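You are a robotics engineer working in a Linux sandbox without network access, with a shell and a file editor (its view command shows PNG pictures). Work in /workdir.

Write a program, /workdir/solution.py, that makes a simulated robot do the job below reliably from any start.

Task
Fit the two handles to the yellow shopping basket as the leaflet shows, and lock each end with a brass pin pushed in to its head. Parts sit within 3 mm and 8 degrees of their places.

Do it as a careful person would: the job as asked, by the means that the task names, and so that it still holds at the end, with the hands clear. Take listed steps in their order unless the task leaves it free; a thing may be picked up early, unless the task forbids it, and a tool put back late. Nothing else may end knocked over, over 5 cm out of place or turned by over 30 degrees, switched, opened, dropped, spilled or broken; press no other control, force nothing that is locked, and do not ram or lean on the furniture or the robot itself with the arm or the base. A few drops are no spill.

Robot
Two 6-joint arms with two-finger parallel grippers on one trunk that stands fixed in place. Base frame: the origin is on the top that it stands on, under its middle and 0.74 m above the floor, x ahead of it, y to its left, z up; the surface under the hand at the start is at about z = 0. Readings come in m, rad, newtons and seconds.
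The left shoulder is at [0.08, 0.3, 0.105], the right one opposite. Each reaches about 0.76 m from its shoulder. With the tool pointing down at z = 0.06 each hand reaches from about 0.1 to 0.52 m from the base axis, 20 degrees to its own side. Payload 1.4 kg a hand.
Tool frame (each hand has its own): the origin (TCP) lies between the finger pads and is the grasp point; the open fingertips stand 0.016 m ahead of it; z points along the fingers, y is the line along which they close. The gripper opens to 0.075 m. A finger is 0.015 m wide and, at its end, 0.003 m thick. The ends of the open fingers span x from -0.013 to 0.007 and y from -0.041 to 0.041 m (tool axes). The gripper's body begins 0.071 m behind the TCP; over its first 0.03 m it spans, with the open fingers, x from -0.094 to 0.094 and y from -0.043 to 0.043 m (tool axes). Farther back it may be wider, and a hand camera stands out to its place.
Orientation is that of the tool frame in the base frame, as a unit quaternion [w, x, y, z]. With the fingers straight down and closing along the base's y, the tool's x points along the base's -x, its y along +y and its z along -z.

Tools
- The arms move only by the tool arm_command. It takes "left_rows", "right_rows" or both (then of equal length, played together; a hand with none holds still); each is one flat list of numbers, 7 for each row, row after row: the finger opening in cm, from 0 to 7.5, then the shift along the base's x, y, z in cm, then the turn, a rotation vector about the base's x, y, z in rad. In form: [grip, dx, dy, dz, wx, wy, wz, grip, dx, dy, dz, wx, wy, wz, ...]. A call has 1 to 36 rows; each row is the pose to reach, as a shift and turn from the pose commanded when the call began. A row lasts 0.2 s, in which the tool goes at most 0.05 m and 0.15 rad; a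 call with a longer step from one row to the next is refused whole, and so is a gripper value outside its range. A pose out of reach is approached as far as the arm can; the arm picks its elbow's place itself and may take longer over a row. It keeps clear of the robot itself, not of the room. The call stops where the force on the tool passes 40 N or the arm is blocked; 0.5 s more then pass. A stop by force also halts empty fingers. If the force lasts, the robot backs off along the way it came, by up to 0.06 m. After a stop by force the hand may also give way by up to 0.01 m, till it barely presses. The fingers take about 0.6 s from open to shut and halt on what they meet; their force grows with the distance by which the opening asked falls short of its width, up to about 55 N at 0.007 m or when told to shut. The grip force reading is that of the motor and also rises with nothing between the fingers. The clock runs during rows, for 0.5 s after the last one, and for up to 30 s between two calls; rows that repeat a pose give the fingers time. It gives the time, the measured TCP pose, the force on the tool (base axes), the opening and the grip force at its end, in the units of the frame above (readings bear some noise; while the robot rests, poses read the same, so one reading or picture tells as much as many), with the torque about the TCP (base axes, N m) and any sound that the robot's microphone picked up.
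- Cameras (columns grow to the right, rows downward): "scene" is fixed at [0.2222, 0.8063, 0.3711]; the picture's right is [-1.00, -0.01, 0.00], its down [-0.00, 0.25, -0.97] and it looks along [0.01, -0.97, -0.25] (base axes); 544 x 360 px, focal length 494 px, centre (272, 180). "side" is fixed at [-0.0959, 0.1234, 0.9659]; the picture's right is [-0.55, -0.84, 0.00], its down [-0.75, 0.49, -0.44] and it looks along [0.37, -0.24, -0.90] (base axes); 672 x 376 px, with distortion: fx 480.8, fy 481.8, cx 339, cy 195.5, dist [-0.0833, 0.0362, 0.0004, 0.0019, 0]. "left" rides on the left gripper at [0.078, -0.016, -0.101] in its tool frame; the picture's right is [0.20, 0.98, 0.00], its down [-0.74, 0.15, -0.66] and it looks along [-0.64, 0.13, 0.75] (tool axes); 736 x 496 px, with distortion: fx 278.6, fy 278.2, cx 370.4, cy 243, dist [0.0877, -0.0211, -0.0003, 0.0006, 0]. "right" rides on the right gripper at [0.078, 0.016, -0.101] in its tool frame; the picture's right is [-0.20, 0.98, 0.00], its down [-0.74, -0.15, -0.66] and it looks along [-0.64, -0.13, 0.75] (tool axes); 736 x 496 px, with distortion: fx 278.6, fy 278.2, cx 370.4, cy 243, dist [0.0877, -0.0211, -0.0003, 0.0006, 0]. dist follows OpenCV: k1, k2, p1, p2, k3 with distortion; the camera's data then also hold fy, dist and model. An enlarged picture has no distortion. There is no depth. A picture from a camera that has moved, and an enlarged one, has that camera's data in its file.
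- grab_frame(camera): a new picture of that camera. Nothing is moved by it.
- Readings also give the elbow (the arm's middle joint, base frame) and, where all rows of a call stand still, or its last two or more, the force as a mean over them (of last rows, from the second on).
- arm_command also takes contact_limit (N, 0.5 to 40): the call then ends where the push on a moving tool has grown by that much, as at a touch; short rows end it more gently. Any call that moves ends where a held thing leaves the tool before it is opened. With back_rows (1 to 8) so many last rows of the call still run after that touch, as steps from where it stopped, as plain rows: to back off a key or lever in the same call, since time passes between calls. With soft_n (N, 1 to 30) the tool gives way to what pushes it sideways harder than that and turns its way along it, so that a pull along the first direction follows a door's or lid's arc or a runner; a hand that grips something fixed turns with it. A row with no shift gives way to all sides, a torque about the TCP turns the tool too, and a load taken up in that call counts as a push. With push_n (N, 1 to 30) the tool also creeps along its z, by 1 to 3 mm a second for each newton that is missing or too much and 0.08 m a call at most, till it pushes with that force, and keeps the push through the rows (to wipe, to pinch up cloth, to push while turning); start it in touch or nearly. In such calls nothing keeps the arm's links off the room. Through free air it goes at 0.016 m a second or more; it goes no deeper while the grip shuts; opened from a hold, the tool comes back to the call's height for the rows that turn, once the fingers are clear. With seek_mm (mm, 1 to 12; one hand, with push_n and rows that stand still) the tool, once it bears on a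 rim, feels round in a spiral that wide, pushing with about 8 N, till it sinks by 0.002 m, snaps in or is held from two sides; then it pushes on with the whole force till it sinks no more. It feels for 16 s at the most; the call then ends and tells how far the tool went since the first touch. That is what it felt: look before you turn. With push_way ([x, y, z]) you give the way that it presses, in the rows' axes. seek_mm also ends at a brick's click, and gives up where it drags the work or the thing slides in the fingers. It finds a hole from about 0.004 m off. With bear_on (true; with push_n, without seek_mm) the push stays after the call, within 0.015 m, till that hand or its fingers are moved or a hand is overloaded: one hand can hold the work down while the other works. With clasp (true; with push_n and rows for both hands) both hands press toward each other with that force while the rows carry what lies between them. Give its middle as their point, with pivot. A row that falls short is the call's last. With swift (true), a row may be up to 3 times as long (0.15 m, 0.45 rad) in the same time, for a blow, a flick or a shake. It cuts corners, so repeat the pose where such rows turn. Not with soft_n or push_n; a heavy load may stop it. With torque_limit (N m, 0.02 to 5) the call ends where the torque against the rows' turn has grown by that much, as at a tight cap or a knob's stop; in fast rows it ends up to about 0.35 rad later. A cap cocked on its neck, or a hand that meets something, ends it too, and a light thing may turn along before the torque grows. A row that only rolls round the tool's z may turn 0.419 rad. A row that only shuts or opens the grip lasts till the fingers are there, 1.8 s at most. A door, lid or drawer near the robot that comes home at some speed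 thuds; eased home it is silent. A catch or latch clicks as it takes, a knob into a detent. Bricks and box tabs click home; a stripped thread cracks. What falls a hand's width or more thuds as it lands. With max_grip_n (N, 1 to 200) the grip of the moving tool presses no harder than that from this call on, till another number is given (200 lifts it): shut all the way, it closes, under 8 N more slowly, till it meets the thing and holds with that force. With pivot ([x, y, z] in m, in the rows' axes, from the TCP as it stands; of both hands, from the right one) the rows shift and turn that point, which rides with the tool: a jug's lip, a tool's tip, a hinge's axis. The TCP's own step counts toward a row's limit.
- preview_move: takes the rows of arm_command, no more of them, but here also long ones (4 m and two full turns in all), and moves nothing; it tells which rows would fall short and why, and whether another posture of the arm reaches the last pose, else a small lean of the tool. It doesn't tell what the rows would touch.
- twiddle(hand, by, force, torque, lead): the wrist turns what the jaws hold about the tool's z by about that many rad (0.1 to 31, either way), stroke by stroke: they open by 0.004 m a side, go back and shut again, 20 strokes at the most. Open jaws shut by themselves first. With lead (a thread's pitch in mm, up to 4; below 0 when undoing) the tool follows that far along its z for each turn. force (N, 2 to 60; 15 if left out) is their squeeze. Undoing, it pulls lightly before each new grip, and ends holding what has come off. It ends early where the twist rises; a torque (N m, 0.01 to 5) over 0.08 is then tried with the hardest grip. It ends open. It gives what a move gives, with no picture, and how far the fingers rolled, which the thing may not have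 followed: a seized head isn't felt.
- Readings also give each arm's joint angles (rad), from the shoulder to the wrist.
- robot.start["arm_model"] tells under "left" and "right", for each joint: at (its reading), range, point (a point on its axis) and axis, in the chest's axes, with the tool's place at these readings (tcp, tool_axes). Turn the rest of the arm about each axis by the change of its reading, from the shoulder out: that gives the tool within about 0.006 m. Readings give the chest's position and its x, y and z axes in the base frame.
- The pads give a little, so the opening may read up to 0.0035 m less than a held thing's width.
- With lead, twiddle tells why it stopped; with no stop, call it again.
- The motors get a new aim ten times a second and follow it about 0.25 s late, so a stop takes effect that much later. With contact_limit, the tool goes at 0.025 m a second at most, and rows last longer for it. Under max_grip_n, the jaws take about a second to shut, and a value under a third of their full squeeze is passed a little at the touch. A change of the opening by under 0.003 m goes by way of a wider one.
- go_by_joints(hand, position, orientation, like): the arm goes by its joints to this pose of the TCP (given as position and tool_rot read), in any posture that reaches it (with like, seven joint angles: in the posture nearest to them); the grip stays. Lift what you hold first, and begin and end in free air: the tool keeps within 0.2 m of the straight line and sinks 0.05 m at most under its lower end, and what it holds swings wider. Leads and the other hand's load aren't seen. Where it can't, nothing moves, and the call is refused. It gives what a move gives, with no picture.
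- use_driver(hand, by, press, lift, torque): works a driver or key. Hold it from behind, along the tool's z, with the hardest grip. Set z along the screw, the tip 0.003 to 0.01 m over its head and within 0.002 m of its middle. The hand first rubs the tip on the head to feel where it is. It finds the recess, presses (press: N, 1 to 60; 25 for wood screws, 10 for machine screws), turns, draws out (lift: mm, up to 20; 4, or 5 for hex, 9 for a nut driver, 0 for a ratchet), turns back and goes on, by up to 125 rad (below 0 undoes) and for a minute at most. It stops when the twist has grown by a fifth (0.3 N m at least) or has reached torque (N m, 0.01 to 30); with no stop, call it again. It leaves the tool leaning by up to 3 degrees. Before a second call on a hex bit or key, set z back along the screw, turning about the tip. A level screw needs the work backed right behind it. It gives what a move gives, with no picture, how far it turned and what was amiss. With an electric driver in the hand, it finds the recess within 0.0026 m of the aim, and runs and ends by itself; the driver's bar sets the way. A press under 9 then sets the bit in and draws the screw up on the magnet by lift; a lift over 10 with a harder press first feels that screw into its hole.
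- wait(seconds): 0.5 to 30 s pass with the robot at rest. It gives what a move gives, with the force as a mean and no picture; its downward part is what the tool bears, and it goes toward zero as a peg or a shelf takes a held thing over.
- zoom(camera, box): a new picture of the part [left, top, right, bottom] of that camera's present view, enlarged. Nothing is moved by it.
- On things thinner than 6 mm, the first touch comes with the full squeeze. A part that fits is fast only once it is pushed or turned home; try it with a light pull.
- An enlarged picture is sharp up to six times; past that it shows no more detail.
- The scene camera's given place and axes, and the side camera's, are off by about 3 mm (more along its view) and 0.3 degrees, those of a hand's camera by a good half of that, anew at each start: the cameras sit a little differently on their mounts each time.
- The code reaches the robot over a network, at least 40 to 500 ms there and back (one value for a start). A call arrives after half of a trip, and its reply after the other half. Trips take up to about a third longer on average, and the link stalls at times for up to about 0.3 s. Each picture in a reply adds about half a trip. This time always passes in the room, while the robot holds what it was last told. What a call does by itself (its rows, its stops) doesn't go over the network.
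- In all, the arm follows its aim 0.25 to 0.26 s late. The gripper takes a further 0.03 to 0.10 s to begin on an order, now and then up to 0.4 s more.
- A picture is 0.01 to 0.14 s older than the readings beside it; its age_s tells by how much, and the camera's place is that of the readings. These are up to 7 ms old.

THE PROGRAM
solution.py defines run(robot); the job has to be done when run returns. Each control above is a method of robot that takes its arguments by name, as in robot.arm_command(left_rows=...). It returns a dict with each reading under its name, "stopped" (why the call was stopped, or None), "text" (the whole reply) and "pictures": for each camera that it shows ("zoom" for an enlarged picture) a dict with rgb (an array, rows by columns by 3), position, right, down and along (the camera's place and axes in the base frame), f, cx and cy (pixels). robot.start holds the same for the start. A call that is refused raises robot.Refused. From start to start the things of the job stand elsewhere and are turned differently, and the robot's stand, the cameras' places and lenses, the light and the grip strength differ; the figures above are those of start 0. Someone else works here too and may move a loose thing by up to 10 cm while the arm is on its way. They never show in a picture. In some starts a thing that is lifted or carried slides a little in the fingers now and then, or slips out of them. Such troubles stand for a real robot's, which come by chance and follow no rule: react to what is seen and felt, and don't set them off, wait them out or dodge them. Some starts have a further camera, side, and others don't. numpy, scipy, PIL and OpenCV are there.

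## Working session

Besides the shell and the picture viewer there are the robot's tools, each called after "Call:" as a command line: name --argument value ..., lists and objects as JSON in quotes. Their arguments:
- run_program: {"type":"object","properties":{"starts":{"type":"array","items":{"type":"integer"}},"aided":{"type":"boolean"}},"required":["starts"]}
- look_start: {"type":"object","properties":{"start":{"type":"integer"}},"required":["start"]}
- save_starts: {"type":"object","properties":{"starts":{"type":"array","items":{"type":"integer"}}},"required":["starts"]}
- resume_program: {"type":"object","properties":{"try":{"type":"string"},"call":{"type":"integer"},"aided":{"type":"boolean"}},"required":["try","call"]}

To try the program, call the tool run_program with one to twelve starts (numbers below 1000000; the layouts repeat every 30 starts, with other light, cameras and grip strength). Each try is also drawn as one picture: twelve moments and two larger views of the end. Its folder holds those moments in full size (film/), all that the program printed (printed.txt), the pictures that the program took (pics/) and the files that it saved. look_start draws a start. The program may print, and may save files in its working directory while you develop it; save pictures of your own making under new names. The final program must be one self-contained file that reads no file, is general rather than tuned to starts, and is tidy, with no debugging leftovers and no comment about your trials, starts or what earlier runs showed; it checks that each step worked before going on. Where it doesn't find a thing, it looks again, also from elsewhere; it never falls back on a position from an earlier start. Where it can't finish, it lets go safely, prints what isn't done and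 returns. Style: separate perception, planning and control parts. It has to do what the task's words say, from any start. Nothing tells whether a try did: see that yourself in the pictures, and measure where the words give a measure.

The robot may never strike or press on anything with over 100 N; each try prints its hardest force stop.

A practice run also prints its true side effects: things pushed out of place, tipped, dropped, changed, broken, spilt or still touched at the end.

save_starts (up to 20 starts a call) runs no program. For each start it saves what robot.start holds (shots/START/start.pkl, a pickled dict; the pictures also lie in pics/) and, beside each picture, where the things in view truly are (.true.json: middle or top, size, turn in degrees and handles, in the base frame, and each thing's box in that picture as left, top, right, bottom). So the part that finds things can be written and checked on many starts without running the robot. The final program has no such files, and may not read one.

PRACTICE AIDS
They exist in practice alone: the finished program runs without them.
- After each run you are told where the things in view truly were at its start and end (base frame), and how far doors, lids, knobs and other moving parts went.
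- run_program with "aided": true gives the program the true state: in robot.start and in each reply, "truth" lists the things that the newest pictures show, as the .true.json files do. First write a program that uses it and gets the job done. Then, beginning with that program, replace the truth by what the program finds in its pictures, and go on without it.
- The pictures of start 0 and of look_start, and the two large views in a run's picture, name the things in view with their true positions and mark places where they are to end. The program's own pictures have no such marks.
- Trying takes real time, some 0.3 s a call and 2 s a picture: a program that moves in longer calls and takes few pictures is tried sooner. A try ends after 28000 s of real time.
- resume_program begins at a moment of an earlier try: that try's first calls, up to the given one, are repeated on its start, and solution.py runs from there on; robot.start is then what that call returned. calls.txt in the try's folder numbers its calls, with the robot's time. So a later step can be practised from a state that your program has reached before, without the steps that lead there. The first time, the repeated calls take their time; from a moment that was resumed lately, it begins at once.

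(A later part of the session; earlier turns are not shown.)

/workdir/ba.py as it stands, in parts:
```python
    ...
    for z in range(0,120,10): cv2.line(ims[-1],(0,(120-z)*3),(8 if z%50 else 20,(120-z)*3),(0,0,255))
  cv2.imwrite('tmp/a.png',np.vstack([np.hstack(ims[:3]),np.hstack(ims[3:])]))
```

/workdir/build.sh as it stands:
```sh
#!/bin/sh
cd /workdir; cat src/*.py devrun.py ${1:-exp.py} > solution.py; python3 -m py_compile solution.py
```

```bash
cd /workdir; cat > ends.py <<'E'
"""ends.py RUNNO: the last four head zooms of every start of that run"""
import sys,glob,cv2,numpy as np
rows=[]
for d in sorted(glob.glob(f'runs/{sys.argv[1]}_start*'),key=lambda d:int(d.split('start')[1])):
    z=sorted(glob.glob(d+'/pics/*_zoom.png'),key=lambda f:int(f.split('/')[-1].split('_')[0]))[-4:]
    ims=[]
    for f in z:
        im=cv2.imread(f); k=190/max(im.shape[:2]); im=cv2.resize(im,None,fx=k,fy=k,interpolation=cv2.INTER_AREA)
        c=np.zeros((192,192,3),np.uint8); c[:im.shape[0],:im.shape[1]]=im; ims.append(c)
    r=np.hstack(ims); cv2.putText(r,d.split('start')[1],(3,18),0,.7,(0,0,255),2); rows.append(r)
if len(rows)%2: rows.append(rows[0]*0)
cv2.imwrite('tmp/ends.png',np.vstack([np.hstack(rows[i:i+2]) for i in range(0,len(rows),2)]))
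E
python ends.py 034; ./build.sh; cat exp.py; cat devrun.py | head -80
```

```text
LIMIT=3000
MOST_TROUBLES=5
def go(robot):
    J=Job(robot); watch(robot,J.station)
    J.work(); J.report()

import pickle
np.set_printoptions(precision=4,suppress=True,linewidth=160)
class Tap:
    """development wrapper: records every call"""
    def __init__(s,robot): s.r=robot; s.start=robot.start; s.Refused=robot.Refused; s.log=[]; s.last={k:v for k,v in robot.start.items() if k not in('pictures','text','arm_model')}; s.truth=robot.start.get('truth'); s.n=0; s.note=''; s.extra=None
    def __getattr__(s,name):
        if name.startswith('__'): raise AttributeError(name)
        def call(**kw):
            s.n+=1
            r=getattr(s.r,name)(**kw)
            if 'left_position' in r: s.last={k:v for k,v in r.items() if k not in('pictures','text','truth')}
            if r.get('truth'): s.truth=r['truth']
            odd={k:r[k] for k in r if not k.startswith(('left_','right_','chest','left joints','right joints','head pan')) and k not in('time','stopped','text','pictures','truth','stops so far')}
            if name not in('grab_frame','zoom','preview_move') and (r.get('stopped') or odd): trace('   [call',name,r.get('stopped'),odd,']')
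            s.log.append(dict(n=s.n,name=name,kw=kw,read=s.last,truth=r.get('truth'),text=r['text'],note=s.note,extra=s.extra() if s.extra else None))
            return r
        return call
    def save(s): pickle.dump(s.log,open('dump.pkl','wb'))
def things(t,name): return [x for x in t or [] if x['name']==name]
def tframe(x,z=0): return upright(x['centre'][0],x['centre'][1],wrap(np.radians(x['yaw']+90),np.pi),z)
def pinframe(x): return upright(*x['centre'][:2],np.radians(x['yaw']+90),.0055)@pose((-.0083,0,0))
def mmdeg(T): return (six(T)*[1e3,1e3,1e3,57.3,57.3,57.3]).round(1)
TAP=[]
def trace(*a):
    f=lambda x:(mmdeg(x) if x.shape==(4,4) else x.round(4)) if isinstance(x,np.ndarray) else (round(float(x),4) if isinstance(x,(float,np.floating)) else x)
    with open('trace.txt','a') as o: print(('%d %.0fs'%(TAP[0].n,TAP[0].last['time'])) if TAP else '',*map(f,a),file=o)
def truths(name):
    """true places of the things of that name in the true basket's frame, mm"""
    t=TAP[0].truth; b=things(t,'shopping basket')
    if not b: return None
    F=inverse(tframe(b[0]))
    return [(tuple((carry(F,x['centre'])*1e3).round().astype(int).tolist()),x.get('tilt')) for x in things(t,name) if x['centre'][2]>.05]
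def plain(scene):
    return dict(basket=scene.basket,handles=scene.handles,pins=scene.pins,holders=scene.holders,others=[(b.frame,b.half,b.rounding) for b in scene.others],fitted=scene.fitted,pinned=scene.pinned)
KEPT=[]
def keep(S): 
    KEPT.append(copy.deepcopy(dict(n=TAP[0].n,scene=plain(S.scene),state=S.calibration.state,cov=S.calibration.covariance))); pickle.dump(KEPT,open('scenes.pkl','wb'))
import threading,os,time as _time,sys,traceback
LIMIT=600
def run(robot):
    robot=Tap(robot); TAP[:]=[robot]; t0=_time.time(); me=threading.get_ident()
    def bark():
        print('WATCHDOG'); print(''.join(traceback.format_stack(sys._current_frames()[me])[-5:])); sys.stdout.flush()
        try: robot.save()
        finally: os._exit(3)
    dog=threading.Timer(LIMIT,bark); dog.daemon=True; dog.start()
    try: go(robot)
    finally: dog.cancel(); robot.save(); print('real %.0f s'%(_time.time()-t0),'cpu %.0f'%_time.process_time(),'calls',robot.n,'sim',robot.last['time'])
def watch(robot,S):
    robot.extra=lambda:{a.name:(a.tool,a.mount) for a in S.arms.values()}|{'basket':S.scene.basket,'held':{a.name:a.held.frame for a in S.arms.values() if a.held},
        'scene':copy.deepcopy(plain(S.scene)),'cal':S.calibration.state.copy(),'balls':{a.name:a.held.balls for a in S.arms.values() if a.held}}
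```

View /workdir/tmp/ends.png

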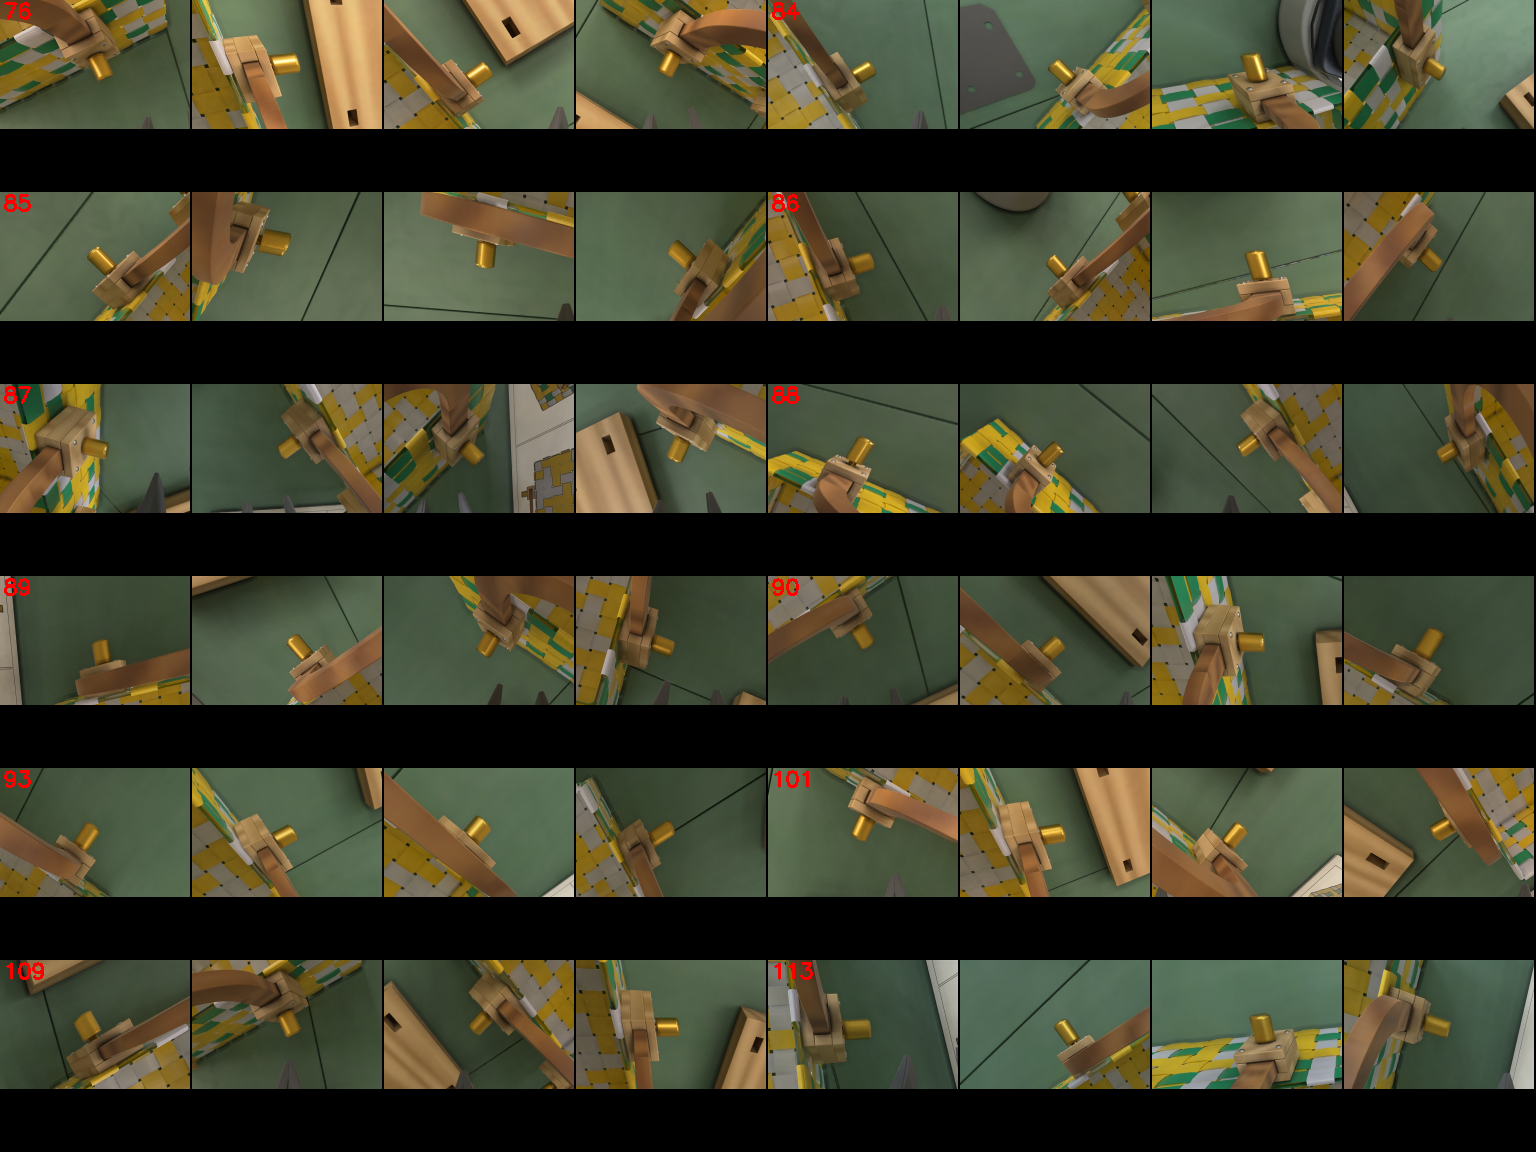

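Call:
run_program --starts '[113,89,88,86]' --aided true

```text
start 113: the program ran to its end; ended at 695 s after 501 calls; force stops 0; side effects: none; picture: runs/035_start113/film.png
truly, at the start (base frame, m): shopping basket middle [0.255, -0.07, 0.055], turned 2.0 degrees; basket handle middle [0.26, 0.135, 0.065], turned -90.0 degrees; brass pin middle [0.128, 0.073, 0.006], turned -115.0 degrees; brass pin middle [0.198, 0.214, 0.006], turned -91.0 degrees; basket handle middle [0.239, -0.228, 0.065], turned -91.0 degrees; brass pin middle [0.224, -0.317, 0.005], turned 135.0 degrees; brass pin middle [0.222, -0.363, 0.006], turned -10.0 degrees; wing nut middle [0.325, 0.295, 0.01], turned -20.0 degrees; wing nut middle [0.325, 0.37, 0.01], turned -70.0 degrees; strap guide middle [0.265, 0.27, 0.017], turned -90.0 degrees; brass spacer middle [0.265, 0.325, 0.011], turned -90.0 degrees; brass spacer middle [0.265, 0.375, 0.011], turned -90.0 degrees; handle holder middle [0.239, -0.253, 0.012], turned -91.0 degrees; handle holder middle [0.26, 0.16, 0.012], turned -90.0 degrees; roller middle [0.2, 0.285, 0.011], turned -90.0 degrees; roller middle [0.2, 0.355, 0.011], turned -90.0 degrees
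truly, at the end (base frame, m): shopping basket middle [0.244, -0.067, 0.055], turned 1.0 degrees; basket handle middle [0.325, -0.065, 0.133], turned -179.0 degrees; brass pin middle [0.154, -0.019, 0.089], turned -89.0 degrees; brass pin middle [0.331, -0.015, 0.089], turned 94.0 degrees; basket handle middle [0.163, -0.069, 0.133], turned 1.0 degrees; brass pin middle [0.334, -0.115, 0.089], turned -77.0 degrees; brass pin middle [0.157, -0.119, 0.089], turned -89.0 degrees; strap guide middle [0.265, 0.27, 0.017], turned -90.0 degrees; brass spacer middle [0.265, 0.325, 0.011], turned -90.0 degrees; brass spacer middle [0.265, 0.375, 0.011], turned -90.0 degrees; wing nut middle [0.325, 0.295, 0.01], turned -20.0 degrees; wing nut middle [0.325, 0.37, 0.01], turned -70.0 degrees; handle holder middle [0.238, -0.252, 0.012], turned -91.0 degrees; roller middle [0.2, 0.355, 0.011], turned -90.0 degrees; roller middle [0.2, 0.285, 0.011], turned -90.0 degrees; handle holder middle [0.26, 0.16, 0.012], turned -90.0 degrees
Trouble: something is in the right hand's way. 361
While clearing the right hand: a pose is beyond the right arm's reach.
Both handles are fitted and locked.
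real 974 s cpu 59 calls 501 sim 694.5

start 89: the program ran to its end; ended at 644 s after 503 calls; force stops 0; side effects: none; picture: runs/035_start89/film.png
truly, at the start (base frame, m): shopping basket middle [0.287, 0.138, 0.055], turned 92.0 degrees; basket handle middle [0.217, 0.306, 0.065], turned -97.0 degrees; brass pin middle [0.187, -0.011, 0.006], turned -60.0 degrees; brass pin middle [0.39, 0.273, 0.006], turned -72.0 degrees; basket handle middle [0.21, -0.065, 0.065], turned -90.0 degrees; brass pin middle [0.095, -0.018, 0.006], turned 99.0 degrees; brass pin middle [0.34, 0.011, 0.006], turned -42.0 degrees; handle holder middle [0.221, 0.331, 0.012], turned -97.0 degrees; wing nut middle [0.275, 0.445, 0.01], turned -20.0 degrees; strap guide middle [0.215, 0.42, 0.017], turned -90.0 degrees; leaflet middle [0.561, 0.09, 0.133], turned -94.0 degrees; brass spacer middle [0.215, 0.475, 0.011], turned -90.0 degrees; wing nut middle [0.275, 0.52, 0.01], turned -70.0 degrees; roller middle [0.15, 0.435, 0.011], turned -90.0 degrees; handle holder middle [0.21, -0.09, 0.012], turned -90.0 degrees; brass spacer middle [0.215, 0.525, 0.011], turned -90.0 degrees
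truly, at the end (base frame, m): shopping basket middle [0.285, 0.145, 0.055], turned 90.0 degrees; basket handle middle [0.286, 0.226, 0.133], turned -90.0 degrees; brass pin middle [0.336, 0.233, 0.089], turned 179.0 degrees; brass pin middle [0.335, 0.056, 0.089], turned 1.0 degrees; basket handle middle [0.285, 0.064, 0.133], turned -90.0 degrees; brass pin middle [0.236, 0.233, 0.089], turned -180.0 degrees; brass pin middle [0.235, 0.056, 0.089], turned -2.0 degrees; handle holder middle [0.221, 0.332, 0.012], turned -97.0 degrees; strap guide middle [0.215, 0.42, 0.017], turned -90.0 degrees; wing nut middle [0.275, 0.445, 0.01], turned -20.0 degrees; brass spacer middle [0.215, 0.475, 0.011], turned -90.0 degrees; roller middle [0.15, 0.435, 0.011], turned -90.0 degrees; wing nut middle [0.275, 0.52, 0.01], turned -70.0 degrees; brass spacer middle [0.215, 0.525, 0.011], turned -90.0 degrees; roller middle [0.15, 0.505, 0.011], turned -90.0 degrees; handle holder middle [0.21, -0.091, 0.012], turned -90.0 degrees
Trouble: the pin does not show between the fingers. 231
Both handles are fitted and locked.
real 895 s cpu 43 calls 503 sim 643.5

start 88: the program ran to its end; ended at 483 s after 378 calls; force stops 0; side effects: none; picture: runs/035_start88/film.png
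truly, at the start (base frame, m): shopping basket middle [0.233, -0.101, 0.055], turned -5.0 degrees; basket handle middle [0.293, 0.072, 0.065], turned -92.0 degrees; brass pin middle [0.179, 0.083, 0.006], turned 155.0 degrees; brass pin middle [0.396, -0.006, 0.006], turned -18.0 degrees; basket handle middle [0.218, -0.341, 0.065], turned -84.0 degrees; brass pin middle [0.237, -0.27, 0.006], turned -34.0 degrees; brass pin middle [0.331, -0.464, 0.006], turned 170.0 degrees; wing nut middle [0.325, 0.27, 0.01], turned -70.0 degrees; wing nut middle [0.325, 0.195, 0.01], turned -20.0 degrees; brass spacer middle [0.265, 0.275, 0.011], turned -90.0 degrees; brass spacer middle [0.265, 0.225, 0.011], turned -90.0 degrees; cover plate middle [0.376, 0.46, 0.017], turned -90.0 degrees; plate rest middle [0.375, 0.46, 0.007], turned -90.0 degrees; strap guide middle [0.265, 0.17, 0.017], turned -90.0 degrees; roller middle [0.2, 0.255, 0.011], turned -90.0 degrees; straightener base middle [0.26, 0.472, 0.03], turned -90.0 degrees
truly, at the end (base frame, m): shopping basket middle [0.238, -0.103, 0.055], turned -4.0 degrees; basket handle middle [0.319, -0.108, 0.133], turned -4.0 degrees; brass pin middle [0.153, -0.048, 0.089], turned -97.0 degrees; brass pin middle [0.329, -0.059, 0.089], turned 88.0 degrees; basket handle middle [0.157, -0.098, 0.133], turned -4.0 degrees; brass pin middle [0.146, -0.147, 0.089], turned -96.0 degrees; handle holder middle [0.221, -0.366, 0.012], turned -84.0 degrees; brass spacer middle [0.265, 0.275, 0.011], turned -90.0 degrees; wing nut middle [0.325, 0.27, 0.01], turned -70.0 degrees; brass spacer middle [0.265, 0.225, 0.011], turned -90.0 degrees; roller middle [0.2, 0.255, 0.011], turned -90.0 degrees; straightener base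 middle [0.26, 0.472, 0.03], turned -90.0 degrees; strap guide middle [0.265, 0.17, 0.017], turned -90.0 degrees; cover plate middle [0.376, 0.46, 0.017], turned -90.0 degrees; wing nut middle [0.325, 0.195, 0.01], turned -20.0 degrees; roller middle [0.2, 0.185, 0.011], turned -90.0 degrees
Both handles are fitted and locked.
real 702 s cpu 35 calls 378 sim 483.2

start 86: the program ran to its end; ended at 610 s after 538 calls; force stops 0; side effects: none; picture: runs/035_start86/film.png
truly, at the start (base frame, m): shopping basket middle [0.189, -0.062, 0.055], turned 179.0 degrees; basket handle middle [0.25, 0.142, 0.065], turned -89.0 degrees; brass pin middle [0.341, 0.075, 0.006], turned 96.0 degrees; brass pin middle [0.415, 0.242, 0.006], turned -178.0 degrees; basket handle middle [0.26, -0.215, 0.065], turned -90.0 degrees; brass pin middle [0.193, -0.296, 0.005], turned -99.0 degrees; brass pin middle [0.218, -0.35, 0.006], turned -8.0 degrees; wing nut middle [0.325, 0.295, 0.01], turned -20.0 degrees; wing nut middle [0.325, 0.37, 0.01], turned -70.0 degrees; strap guide middle [0.265, 0.27, 0.017], turned -90.0 degrees; brass spacer middle [0.265, 0.325, 0.011], turned -90.0 degrees; handle holder middle [0.26, -0.24, 0.012], turned -90.0 degrees; brass spacer middle [0.265, 0.375, 0.011], turned -90.0 degrees; handle holder middle [0.25, 0.167, 0.012], turned -89.0 degrees; roller middle [0.2, 0.285, 0.011], turned -90.0 degrees; roller middle [0.2, 0.355, 0.011], turned -90.0 degrees
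truly, at the end (base frame, m): shopping basket middle [0.213, -0.059, 0.055], turned 178.0 degrees; basket handle middle [0.132, -0.057, 0.133], turned 178.0 degrees; brass pin middle [0.126, -0.006, 0.089], turned -95.0 degrees; brass pin middle [0.123, -0.106, 0.089], turned -94.0 degrees; basket handle middle [0.294, -0.061, 0.133], turned -2.0 degrees; brass pin middle [0.303, -0.012, 0.089], turned 88.0 degrees; strap guide middle [0.265, 0.27, 0.017], turned -90.0 degrees; brass spacer middle [0.265, 0.325, 0.011], turned -90.0 degrees; brass spacer middle [0.265, 0.375, 0.011], turned -90.0 degrees; wing nut middle [0.325, 0.295, 0.01], turned -20.0 degrees; wing nut middle [0.325, 0.37, 0.01], turned -70.0 degrees; roller middle [0.2, 0.355, 0.011], turned -90.0 degrees; roller middle [0.2, 0.285, 0.011], turned -90.0 degrees; handle holder middle [0.26, -0.24, 0.012], turned -90.0 degrees; handle holder middle [0.249, 0.167, 0.012], turned -90.0 degrees; straightener base middle [0.26, 0.572, 0.03], turned -90.0 degrees
Trouble: the pin cannot reach its hole as it is held. 291
Both handles are fitted and locked.
real 933 s cpu 46 calls 538 sim 610.4
```

```bash
cd /workdir; cat src/70_arm.py
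```

```text
# =============================================================================
# Control: one arm
# =============================================================================

FIRM, SOFT = 200, 1.5


class Stuck(Exception):
    """A step did not work."""


class Replan(Exception):
    """A thing was seen at another place than planned; the scene has been put right."""


@dataclass
class Held:
    """What a hand holds: its pose in the tool's axes and the balls that fill it.

    Origin is the tool's pose when it was taken, and retreat the shift that frees the hand from it when it is put down.
    """
    frame: np.ndarray
    balls: np.ndarray
    origin: np.ndarray
    retreat: np.ndarray


def in_short_steps(origin, poses):
    """The poses, with more of them wherever a step is too long for one row."""
    parts = []
    for start, end in zip([origin, *poses], poses):
        rows = max(length(end[:3, 3] - start[:3, 3]) / 0.047, length(rotvec(end @ inverse(start))) / 0.143)
        parts.append(between(start, end, int(rows) + 1)[1:])
    return np.concatenate(parts)


class Arm:
    """Moves one arm and takes its camera's pictures. It is given true poses and corrects for the readings' errors."""

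    def __init__(self, robot, name, calibration):
        self.robot, self.name, self.side, self.calibration = robot, name, SIDES[name], calibration
        self.angles = None
        self.read(robot.start)
        self.opening = min(OPEN, self.gap)
        self.given_mount = inverse(self.reading) @ Picture(robot.start["pictures"][name]).camera
        self.balance = white_balance(robot.start["pictures"][name]["rgb"])
        self.lens = self._picture(robot.start["pictures"][name], self.camera, 0.06)
        self.lens.cover([carry(self.tool, piece) for gap in (0, 0.02) for piece in gripper_pieces(gap)], 0.06)
        self.lens.free = np.pad(self.lens.free[15:-15, 15:-15], 15)
        self.held = None
        # The shift that frees the hand while it is close to something.
        self.way_out = None

    def read(self, reply):
        w, *xyz = reply[f"{self.name}_tool_rot"]
        self.reading = pose(reply[f"{self.name}_position"], Rotation.from_quat([*xyz, w]).as_matrix())
        before, self.angles = self.angles, joints_for(self.side, self.reading)
        if before is not None:
            self.calibration.moved(self.side, self.angles - before)
        self.gap = reply[f"{self.name}_finger_gap"]
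        self.force = np.array(reply[f"{self.name}_contact_force"])
        self.reply = reply

    @property
    def tool(self):
        return self.calibration.true_tool(self.side, self.angles)

    @property
    def joints(self):
        return joints_for(self.side, self.tool)

    @property
    def mount(self):
        return self.given_mount @ self.calibration.seat(self.side)

    @property
    def camera(self):
        return self.tool @ self.mount

    @property
    def load(self):
        return np.zeros((0, 4)) if self.held is None else np.c_[carry(self.held.frame, self.held.balls[:, :3]), self.held.balls[:, 3]]

    def is_empty(self):
        return self.gap < 1.2 * MM

    def body(self):
        return arm_boxes(self.side, self.joints, self.gap)

    def boxes(self):
        """The arm and its load as obstacles."""
        return arm_boxes(self.side, self.joints, OPEN) + [Box(self.tool @ pose(ball[:3]), np.full(3, ball[3])) for ball in self.load[::2]]

    def space(self, obstacles, other_arm):
        return Space(self.side, obstacles, other_arm, max(self.gap, self.opening), self.load, self.calibration.offsets(self.side))

    def rows(self, origin, poses):
        steps = [(self.opening * 100, *(100 * (p[:3, 3] - origin[:3, 3])), *rotvec(p @ inverse(origin))) for p in poses]
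        return {f"{self.name}_rows": [round(float(value), 5) for step in steps for value in step]}

    def play(self, origin, poses, strict):
        """Plays poses, as they are read, from the one last commanded. Tells whether all of them were within reach."""
        poses = in_short_steps(origin, poses)
        for _ in range(len(poses)):
            turns = length(rotvec(poses[:36] @ inverse(origin)))
            count = int(np.argmax(np.r_[turns > 2.4, True]))
            self.read(self.robot.arm_command(**self.rows(origin, poses[:count])))
            origin, poses = poses[count - 1], poses[count:]
            short = any("out of reach" in key for key in self.reply) and length(origin[:3, 3] - self.reading[:3, 3]) > 6 * MM
            if self.reply["stopped"] or (short and strict):
                raise Stuck(f"the {self.name} arm was stopped: {self.reply['stopped'] or 'out of reach'}")
            if short or not len(poses):
                break
        return not short

    def follow(self, tools, strict=True, within=np.inf):
        """Goes through the poses. If something keeps the tool farther from the last one than that, it backs off."""
        poses = np.r_[[self.reading], self.calibration.read_tools(self.side, np.array(tools))]
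        if np.isnan(poses).any():
            raise Stuck(f"a pose is beyond the {self.name} arm's reach")
        if self.play(poses[0], poses[1:], strict) and (misses := length((poses - self.reading)[:, :3, 3]))[-1] > within:
            self.play(poses[-1], poses[max(0, misses.argmin() - 2):-1][::-1], strict=False)
            raise Stuck(f"something is in the {self.name} hand's way")

    def travel(self, corners, strict=True):
        """Goes along a way through joint space, slower at both of its ends and with a load."""
        fine = np.concatenate([np.linspace(a, b, 200) for a, b in zip(corners, corners[1:])])
        tools = tool_frame(self.side, fine)
        effort = np.maximum.reduce([length(np.diff(tools[:, :3, 3], axis=0)) / 0.04,
                                    length(rotvec(tools[1:] @ inverse(tools[:-1]))) / 0.13,
                                    np.abs(np.diff(fine, axis=0)).max(1) / 0.16]) * (1.5 if len(self.load) else 1)
        done = np.r_[0, np.cumsum(effort)]
        marks = np.linspace(0, done[-1], int(done[-1]) + 2)
        marks = np.sort(np.r_[marks[1:], marks[1] / 3, marks[-1] - marks[1] / 3])
        self.follow(tools[np.minimum(np.searchsorted(done, marks), len(tools) - 1)], strict, within=0.016)

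    def line(self, goal, step=0.015, **options):
        start = self.tool
        count = max(length(goal[:3, 3] - start[:3, 3]) / step, length(rotvec(goal @ inverse(start))) / 0.08)
        self.follow(between(start, goal, int(count) + 1)[1:], **options)

    def twisted(self, goal):
        return length(rotvec(goal @ inverse(self.tool))) > 0.015

    def correct(self, goal, point):
        """One step that brings the tool's point to that of the goal; a slight twist is left as it is."""
        self.line(goal if self.twisted(goal) else shifted(self.tool, carry(goal, point) - carry(self.tool, point)))

    def settle(self, goal, within=0.6 * MM, tries=4, point=(0, 0, 0)):
        """Corrects what friction leaves between the tool's point and that of the goal, unless something holds it back."""
        miss = np.inf
        for _ in range(tries):
            before, miss = miss, length(carry(goal, point) - carry(self.tool, point))
            if (miss < within and not self.twisted(goal)) or miss > max(4 * MM, 0.8 * before):
                break
            self.correct(goal, point)

    def reach_in(self, goal, **exactness):
        """Goes slowly to a pose that is close to a thing."""
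        self.line(goal, step=0.008, within=7 * MM)
        self.settle(goal, **exactness)

    def creep(self, goal, direction, point, step=3 * MM):
        """Advances along the goal's line in short calls that correct each other, unless something blocks it."""
        distance = (carry(goal, point) - carry(self.tool, point)) @ direction
        for left in np.linspace(distance, 0, int(abs(distance) / step) + 2)[1:]:
            if (carry(goal, point) - carry(self.tool, point)) @ direction - left > step + 3 * MM:
                break
            self.correct(shifted(goal, -left * direction), point)

    def touch_down(self, goal, step=2.5 * MM):
        """Sinks along the goal's upright line until the tool lags behind its orders and bears on something. Gives that lag."""
        lag = 0.0
        for _ in range(12):
            height = self.tool[2, 3]
            self.line(shifted(self.tool, (*(goal - self.tool)[:2, 3], -step)))
            lag += step - (height - self.tool[2, 3])
            if lag > (3 * MM if self.force[2] > 2.5 else 11 * MM):
                break
        return lag

    def lowest(self):
        """The height of the fingertips' lowest corner."""
        return carry(self.tool, np.concatenate(gripper_pieces(self.gap)[:2]))[:, 2].min()

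    def pause(self):
        self.read(self.robot.wait(seconds=0.5))

    def withdraw(self):
        way_out, self.way_out = self.way_out, None
        if way_out is not None:
            self.line(shifted(self.tool, way_out), step=0.008, strict=False)

    def grip(self, opening, force=FIRM):
        self.opening = float(np.clip(opening, 0, OPEN))
        self.read(self.robot.arm_command(**self.rows(np.eye(4), [np.eye(4)]), max_grip_n=force))

    def picture(self):
        return self._picture(self.robot.grab_frame(camera=self.name)["pictures"][self.name], self.camera)

    def zoom(self, whole, points, margin=8):
        """An enlarged picture of the points; whole is a plain picture taken from here."""
        pixels = whole.pixels(points)
        size = np.array([whole.width, whole.height], float)
        low, high = np.clip(pixels.min(0) - margin, 0, size), np.clip(pixels.max(0) + margin, 0, size)
        half = size / 2 * np.clip(((high - low) / size).max(), 1 / 6, 0.9)
        middle = np.clip((low + high) / 2, half, size - half)
        box = [int(round(value)) for value in (*(middle - half), *(middle + half))]
        return self._picture(self.robot.zoom(camera=self.name, box=box)["pictures"]["zoom"], whole.camera).among(whole.hiding)

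    def _picture(self, data, camera, margin=0.02):
        picture = Picture(data, self.balance)
        picture.camera = camera
        picture.cover([carry(camera @ inverse(self.mount), piece) for piece in gripper_pieces(self.gap)], margin)
        return picture
```

View /workdir/runs/034_start113/film.png

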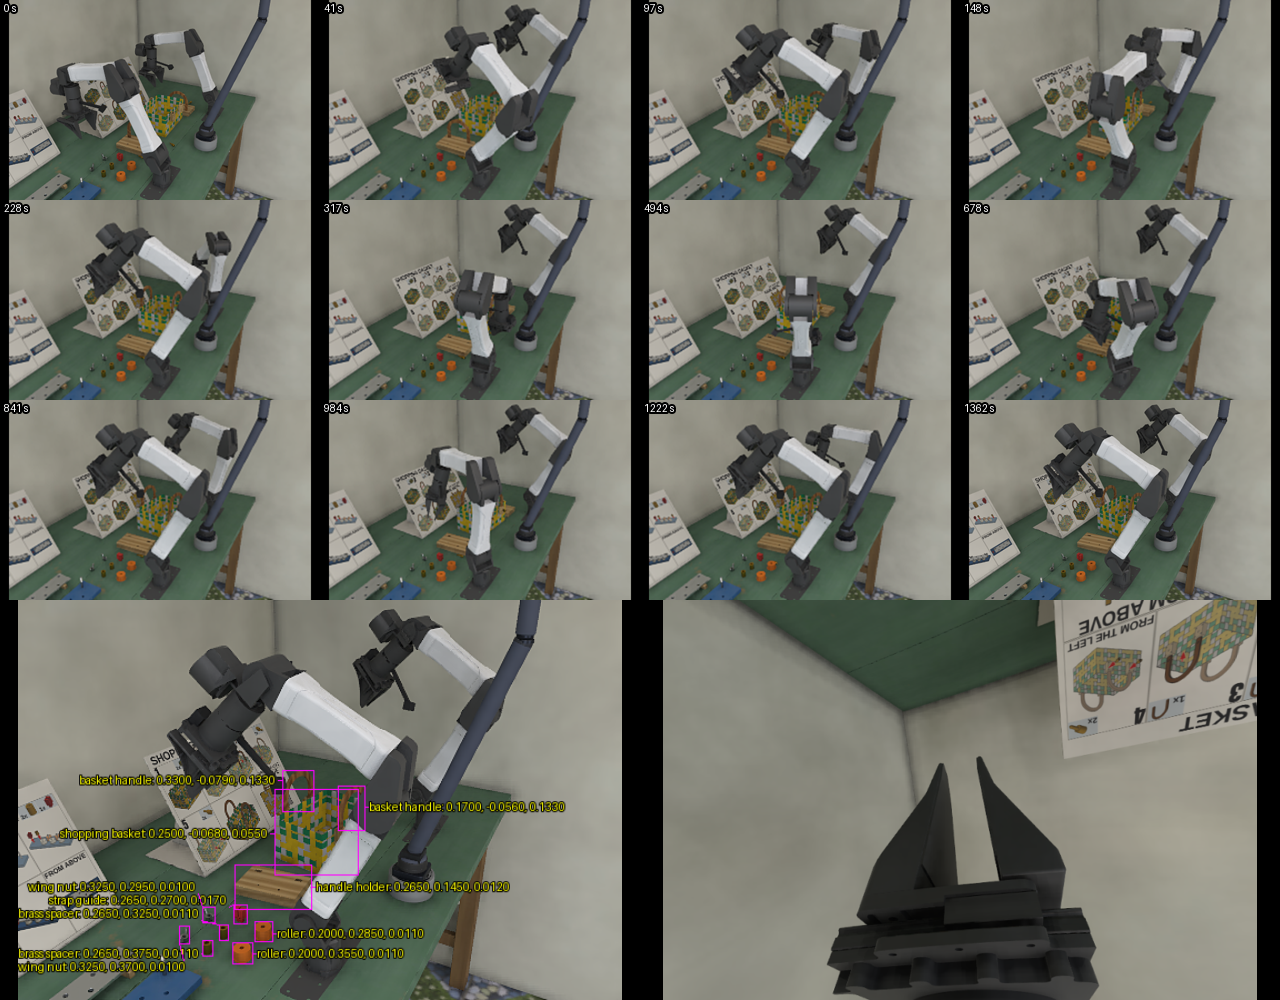

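```bash
cd /workdir; ls runs/034_start113/pics | grep png | sort -n | tr '\n' ' ' | sed 's/.png//g' | cut -c1-6000; cat runs/034_start113/pics/$(ls runs/034_start113/pics | grep left.json | sed -n 20p)
```

```text
000_left 000_right 000_scene 000_side 005_left 008_left 010_left 014_right 017_right 019_right 023_left 024_zoom 025_zoom 026_zoom 029_left 030_zoom 034_left 035_zoom 036_zoom 039_left 043_left 044_zoom 048_left 052_left 056_right 057_zoom 058_zoom 061_right 063_right 066_right 068_right 071_right 073_right 077_right 078_zoom 090_left 091_zoom 095_left 096_zoom 099_left 100_zoom 104_left 105_zoom 106_left 107_zoom 111_left 112_zoom 116_left 117_zoom 120_left 121_zoom 124_left 125_zoom 131_left 132_zoom 134_left 135_zoom 147_right 148_zoom 154_right 155_zoom 157_right 158_zoom 163_right 164_zoom 165_right 166_zoom 170_right 171_zoom 175_right 176_zoom 180_right 181_zoom 183_right 184_zoom 190_right 191_zoom 193_right 194_zoom 197_right 198_zoom 213_right 214_zoom 217_right 219_right 224_right 227_right 230_right 233_right 236_right 241_right 242_zoom 244_right 246_right 251_right 253_right 257_right 258_zoom 264_left 265_zoom 268_left 269_zoom 281_left 282_zoom 285_left 287_left 290_left 293_left 296_left 299_left 303_left 306_left 310_left 311_zoom 316_right 317_zoom 321_right 322_zoom 345_right 346_zoom 351_left 352_zoom 357_left 358_zoom 359_zoom 360_zoom 361_zoom 362_zoom 364_left 365_zoom 366_zoom 368_zoom 370_left 372_left 373_zoom 375_left 376_zoom 378_left 380_left 383_right 386_right 388_right 390_right 393_right 394_zoom 398_right 399_zoom 400_zoom 402_right 406_left 407_zoom 409_left 410_zoom 421_left 422_zoom 425_left 427_left 431_left 434_left 438_left 441_left 444_left 447_left 451_left 452_zoom 455_right 465_right 467_right 475_right 479_left 480_zoom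 482_left 483_zoom 494_left 495_zoom 496_zoom 497_zoom 498_zoom 500_left 501_zoom 502_zoom 503_zoom 506_left 507_zoom 508_zoom 510_left 512_left 514_left 515_zoom 516_zoom 518_left 519_zoom 520_zoom 523_right 525_right 529_right 532_right 533_zoom 535_right 537_right 540_right 544_left 545_zoom 548_left 549_zoom 555_left 556_zoom 557_zoom 558_zoom 560_left 561_zoom 562_zoom 564_left 566_left 567_zoom 568_zoom 569_zoom 571_left 573_left 574_zoom 578_left 581_right 583_right 585_right 586_zoom 589_right 592_right 593_zoom 595_right 598_right 601_left 602_zoom 604_left 605_zoom 611_left 612_zoom 613_zoom 614_zoom 615_zoom 616_zoom 620_left 621_zoom 622_zoom 623_zoom 626_left 629_left 632_left 634_left 635_zoom 637_left 638_zoom 639_zoom 640_zoom 643_right 645_right 648_right 650_right 652_right 654_right 655_zoom 657_right 658_zoom 661_left 662_zoom 664_left 665_zoom 671_left 672_zoom 673_zoom 674_zoom 675_zoom 677_left 678_zoom 680_left 683_left 684_zoom 685_zoom 686_zoom 688_left 690_left 693_left 696_right 698_right 701_right 703_right 706_right 707_zoom 708_zoom 709_zoom 712_right 713_zoom 714_zoom 716_right 720_left 721_zoom 723_left 724_zoom 731_left 732_zoom 733_zoom 734_zoom 735_zoom 737_left 738_zoom 739_zoom 740_zoom 744_left 745_zoom 746_zoom 747_zoom 750_left 751_zoom 753_left 755_left 756_zoom 757_zoom 759_left 762_right 764_right 766_right 768_right 770_right 772_right 774_right 775_zoom 779_left 780_zoom 784_left 785_zoom 791_left 792_zoom 793_zoom 794_zoom 796_left 797_zoom 798_zoom 799_zoom 801_left 803_left 804_zoom 806_left 807_zoom 808_zoom 809_zoom 811_left 812_zoom 813_zoom 814_zoom 816_left 817_zoom 820_right 822_right 824_right 825_zoom 829_right 832_right 833_zoom 835_right 837_right 838_zoom 842_right 843_zoom 846_right 847_zoom 875_left 876_zoom 877_zoom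 878_zoom 880_left 881_zoom 882_zoom 884_left 885_zoom 887_left 889_left 890_zoom 891_zoom 894_left 896_left 897_zoom 901_right 904_right 908_right 909_zoom 910_zoom 911_zoom 913_right 915_right 917_right 918_zoom 920_right 921_zoom 922_zoom 925_left 926_zoom 930_left 931_zoom 953_left 954_zoom 959_right 960_zoom 962_right 963_zoom 975_right 976_zoom 979_right 981_right 985_right 988_right 991_right 994_right 997_right 1000_right 1004_right 1005_zoom 1007_right 1008_zoom 1010_right 1011_zoom 1013_right 1014_zoom 
{"position": [-0.0268, 0.0564, 0.2959], "right": [0.3674, 0.6403, -0.6745], "down": [0.4238, 0.5303, 0.7343], "along": [0.8278, -0.5557, -0.0766], "f": 278.6, "cx": 370.4, "cy": 243.0, "fy": 278.2, "dist": [0.0877, -0.0211, -0.0003, 0.0006, 0], "model": "radial", "age_s": 0.021}
```

```bash
cd /workdir; cat > w.py <<'E'
"""w.py RUN n,n,n [cols] [scale]: pictures by file number"""
import sys,glob,cv2,numpy as np
ims=[]
for n in sys.argv[2].split(','):
    f=glob.glob(f'runs/{sys.argv[1]}/pics/{int(n):03d}_*.png')[0]; im=cv2.resize(cv2.imread(f),(736,496)); cv2.putText(im,f.split('/')[-1],(5,25),0,.9,(0,0,255),2); ims.append(im)
c=int(sys.argv[3]) if len(sys.argv)>3 else 3; k=float(sys.argv[4]) if len(sys.argv)>4 else .6
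while len(ims)%c: ims.append(ims[0]*0)
cv2.imwrite('tmp/a.png',cv2.resize(np.vstack([np.hstack(ims[i:i+c]) for i in range(0,len(ims),c)]),None,fx=k,fy=k,interpolation=cv2.INTER_AREA))
E
python w.py 034_start113 479,482,483,544,548,549,601,604,664,723,784,875 3 .62
```

```text
(no output)
```

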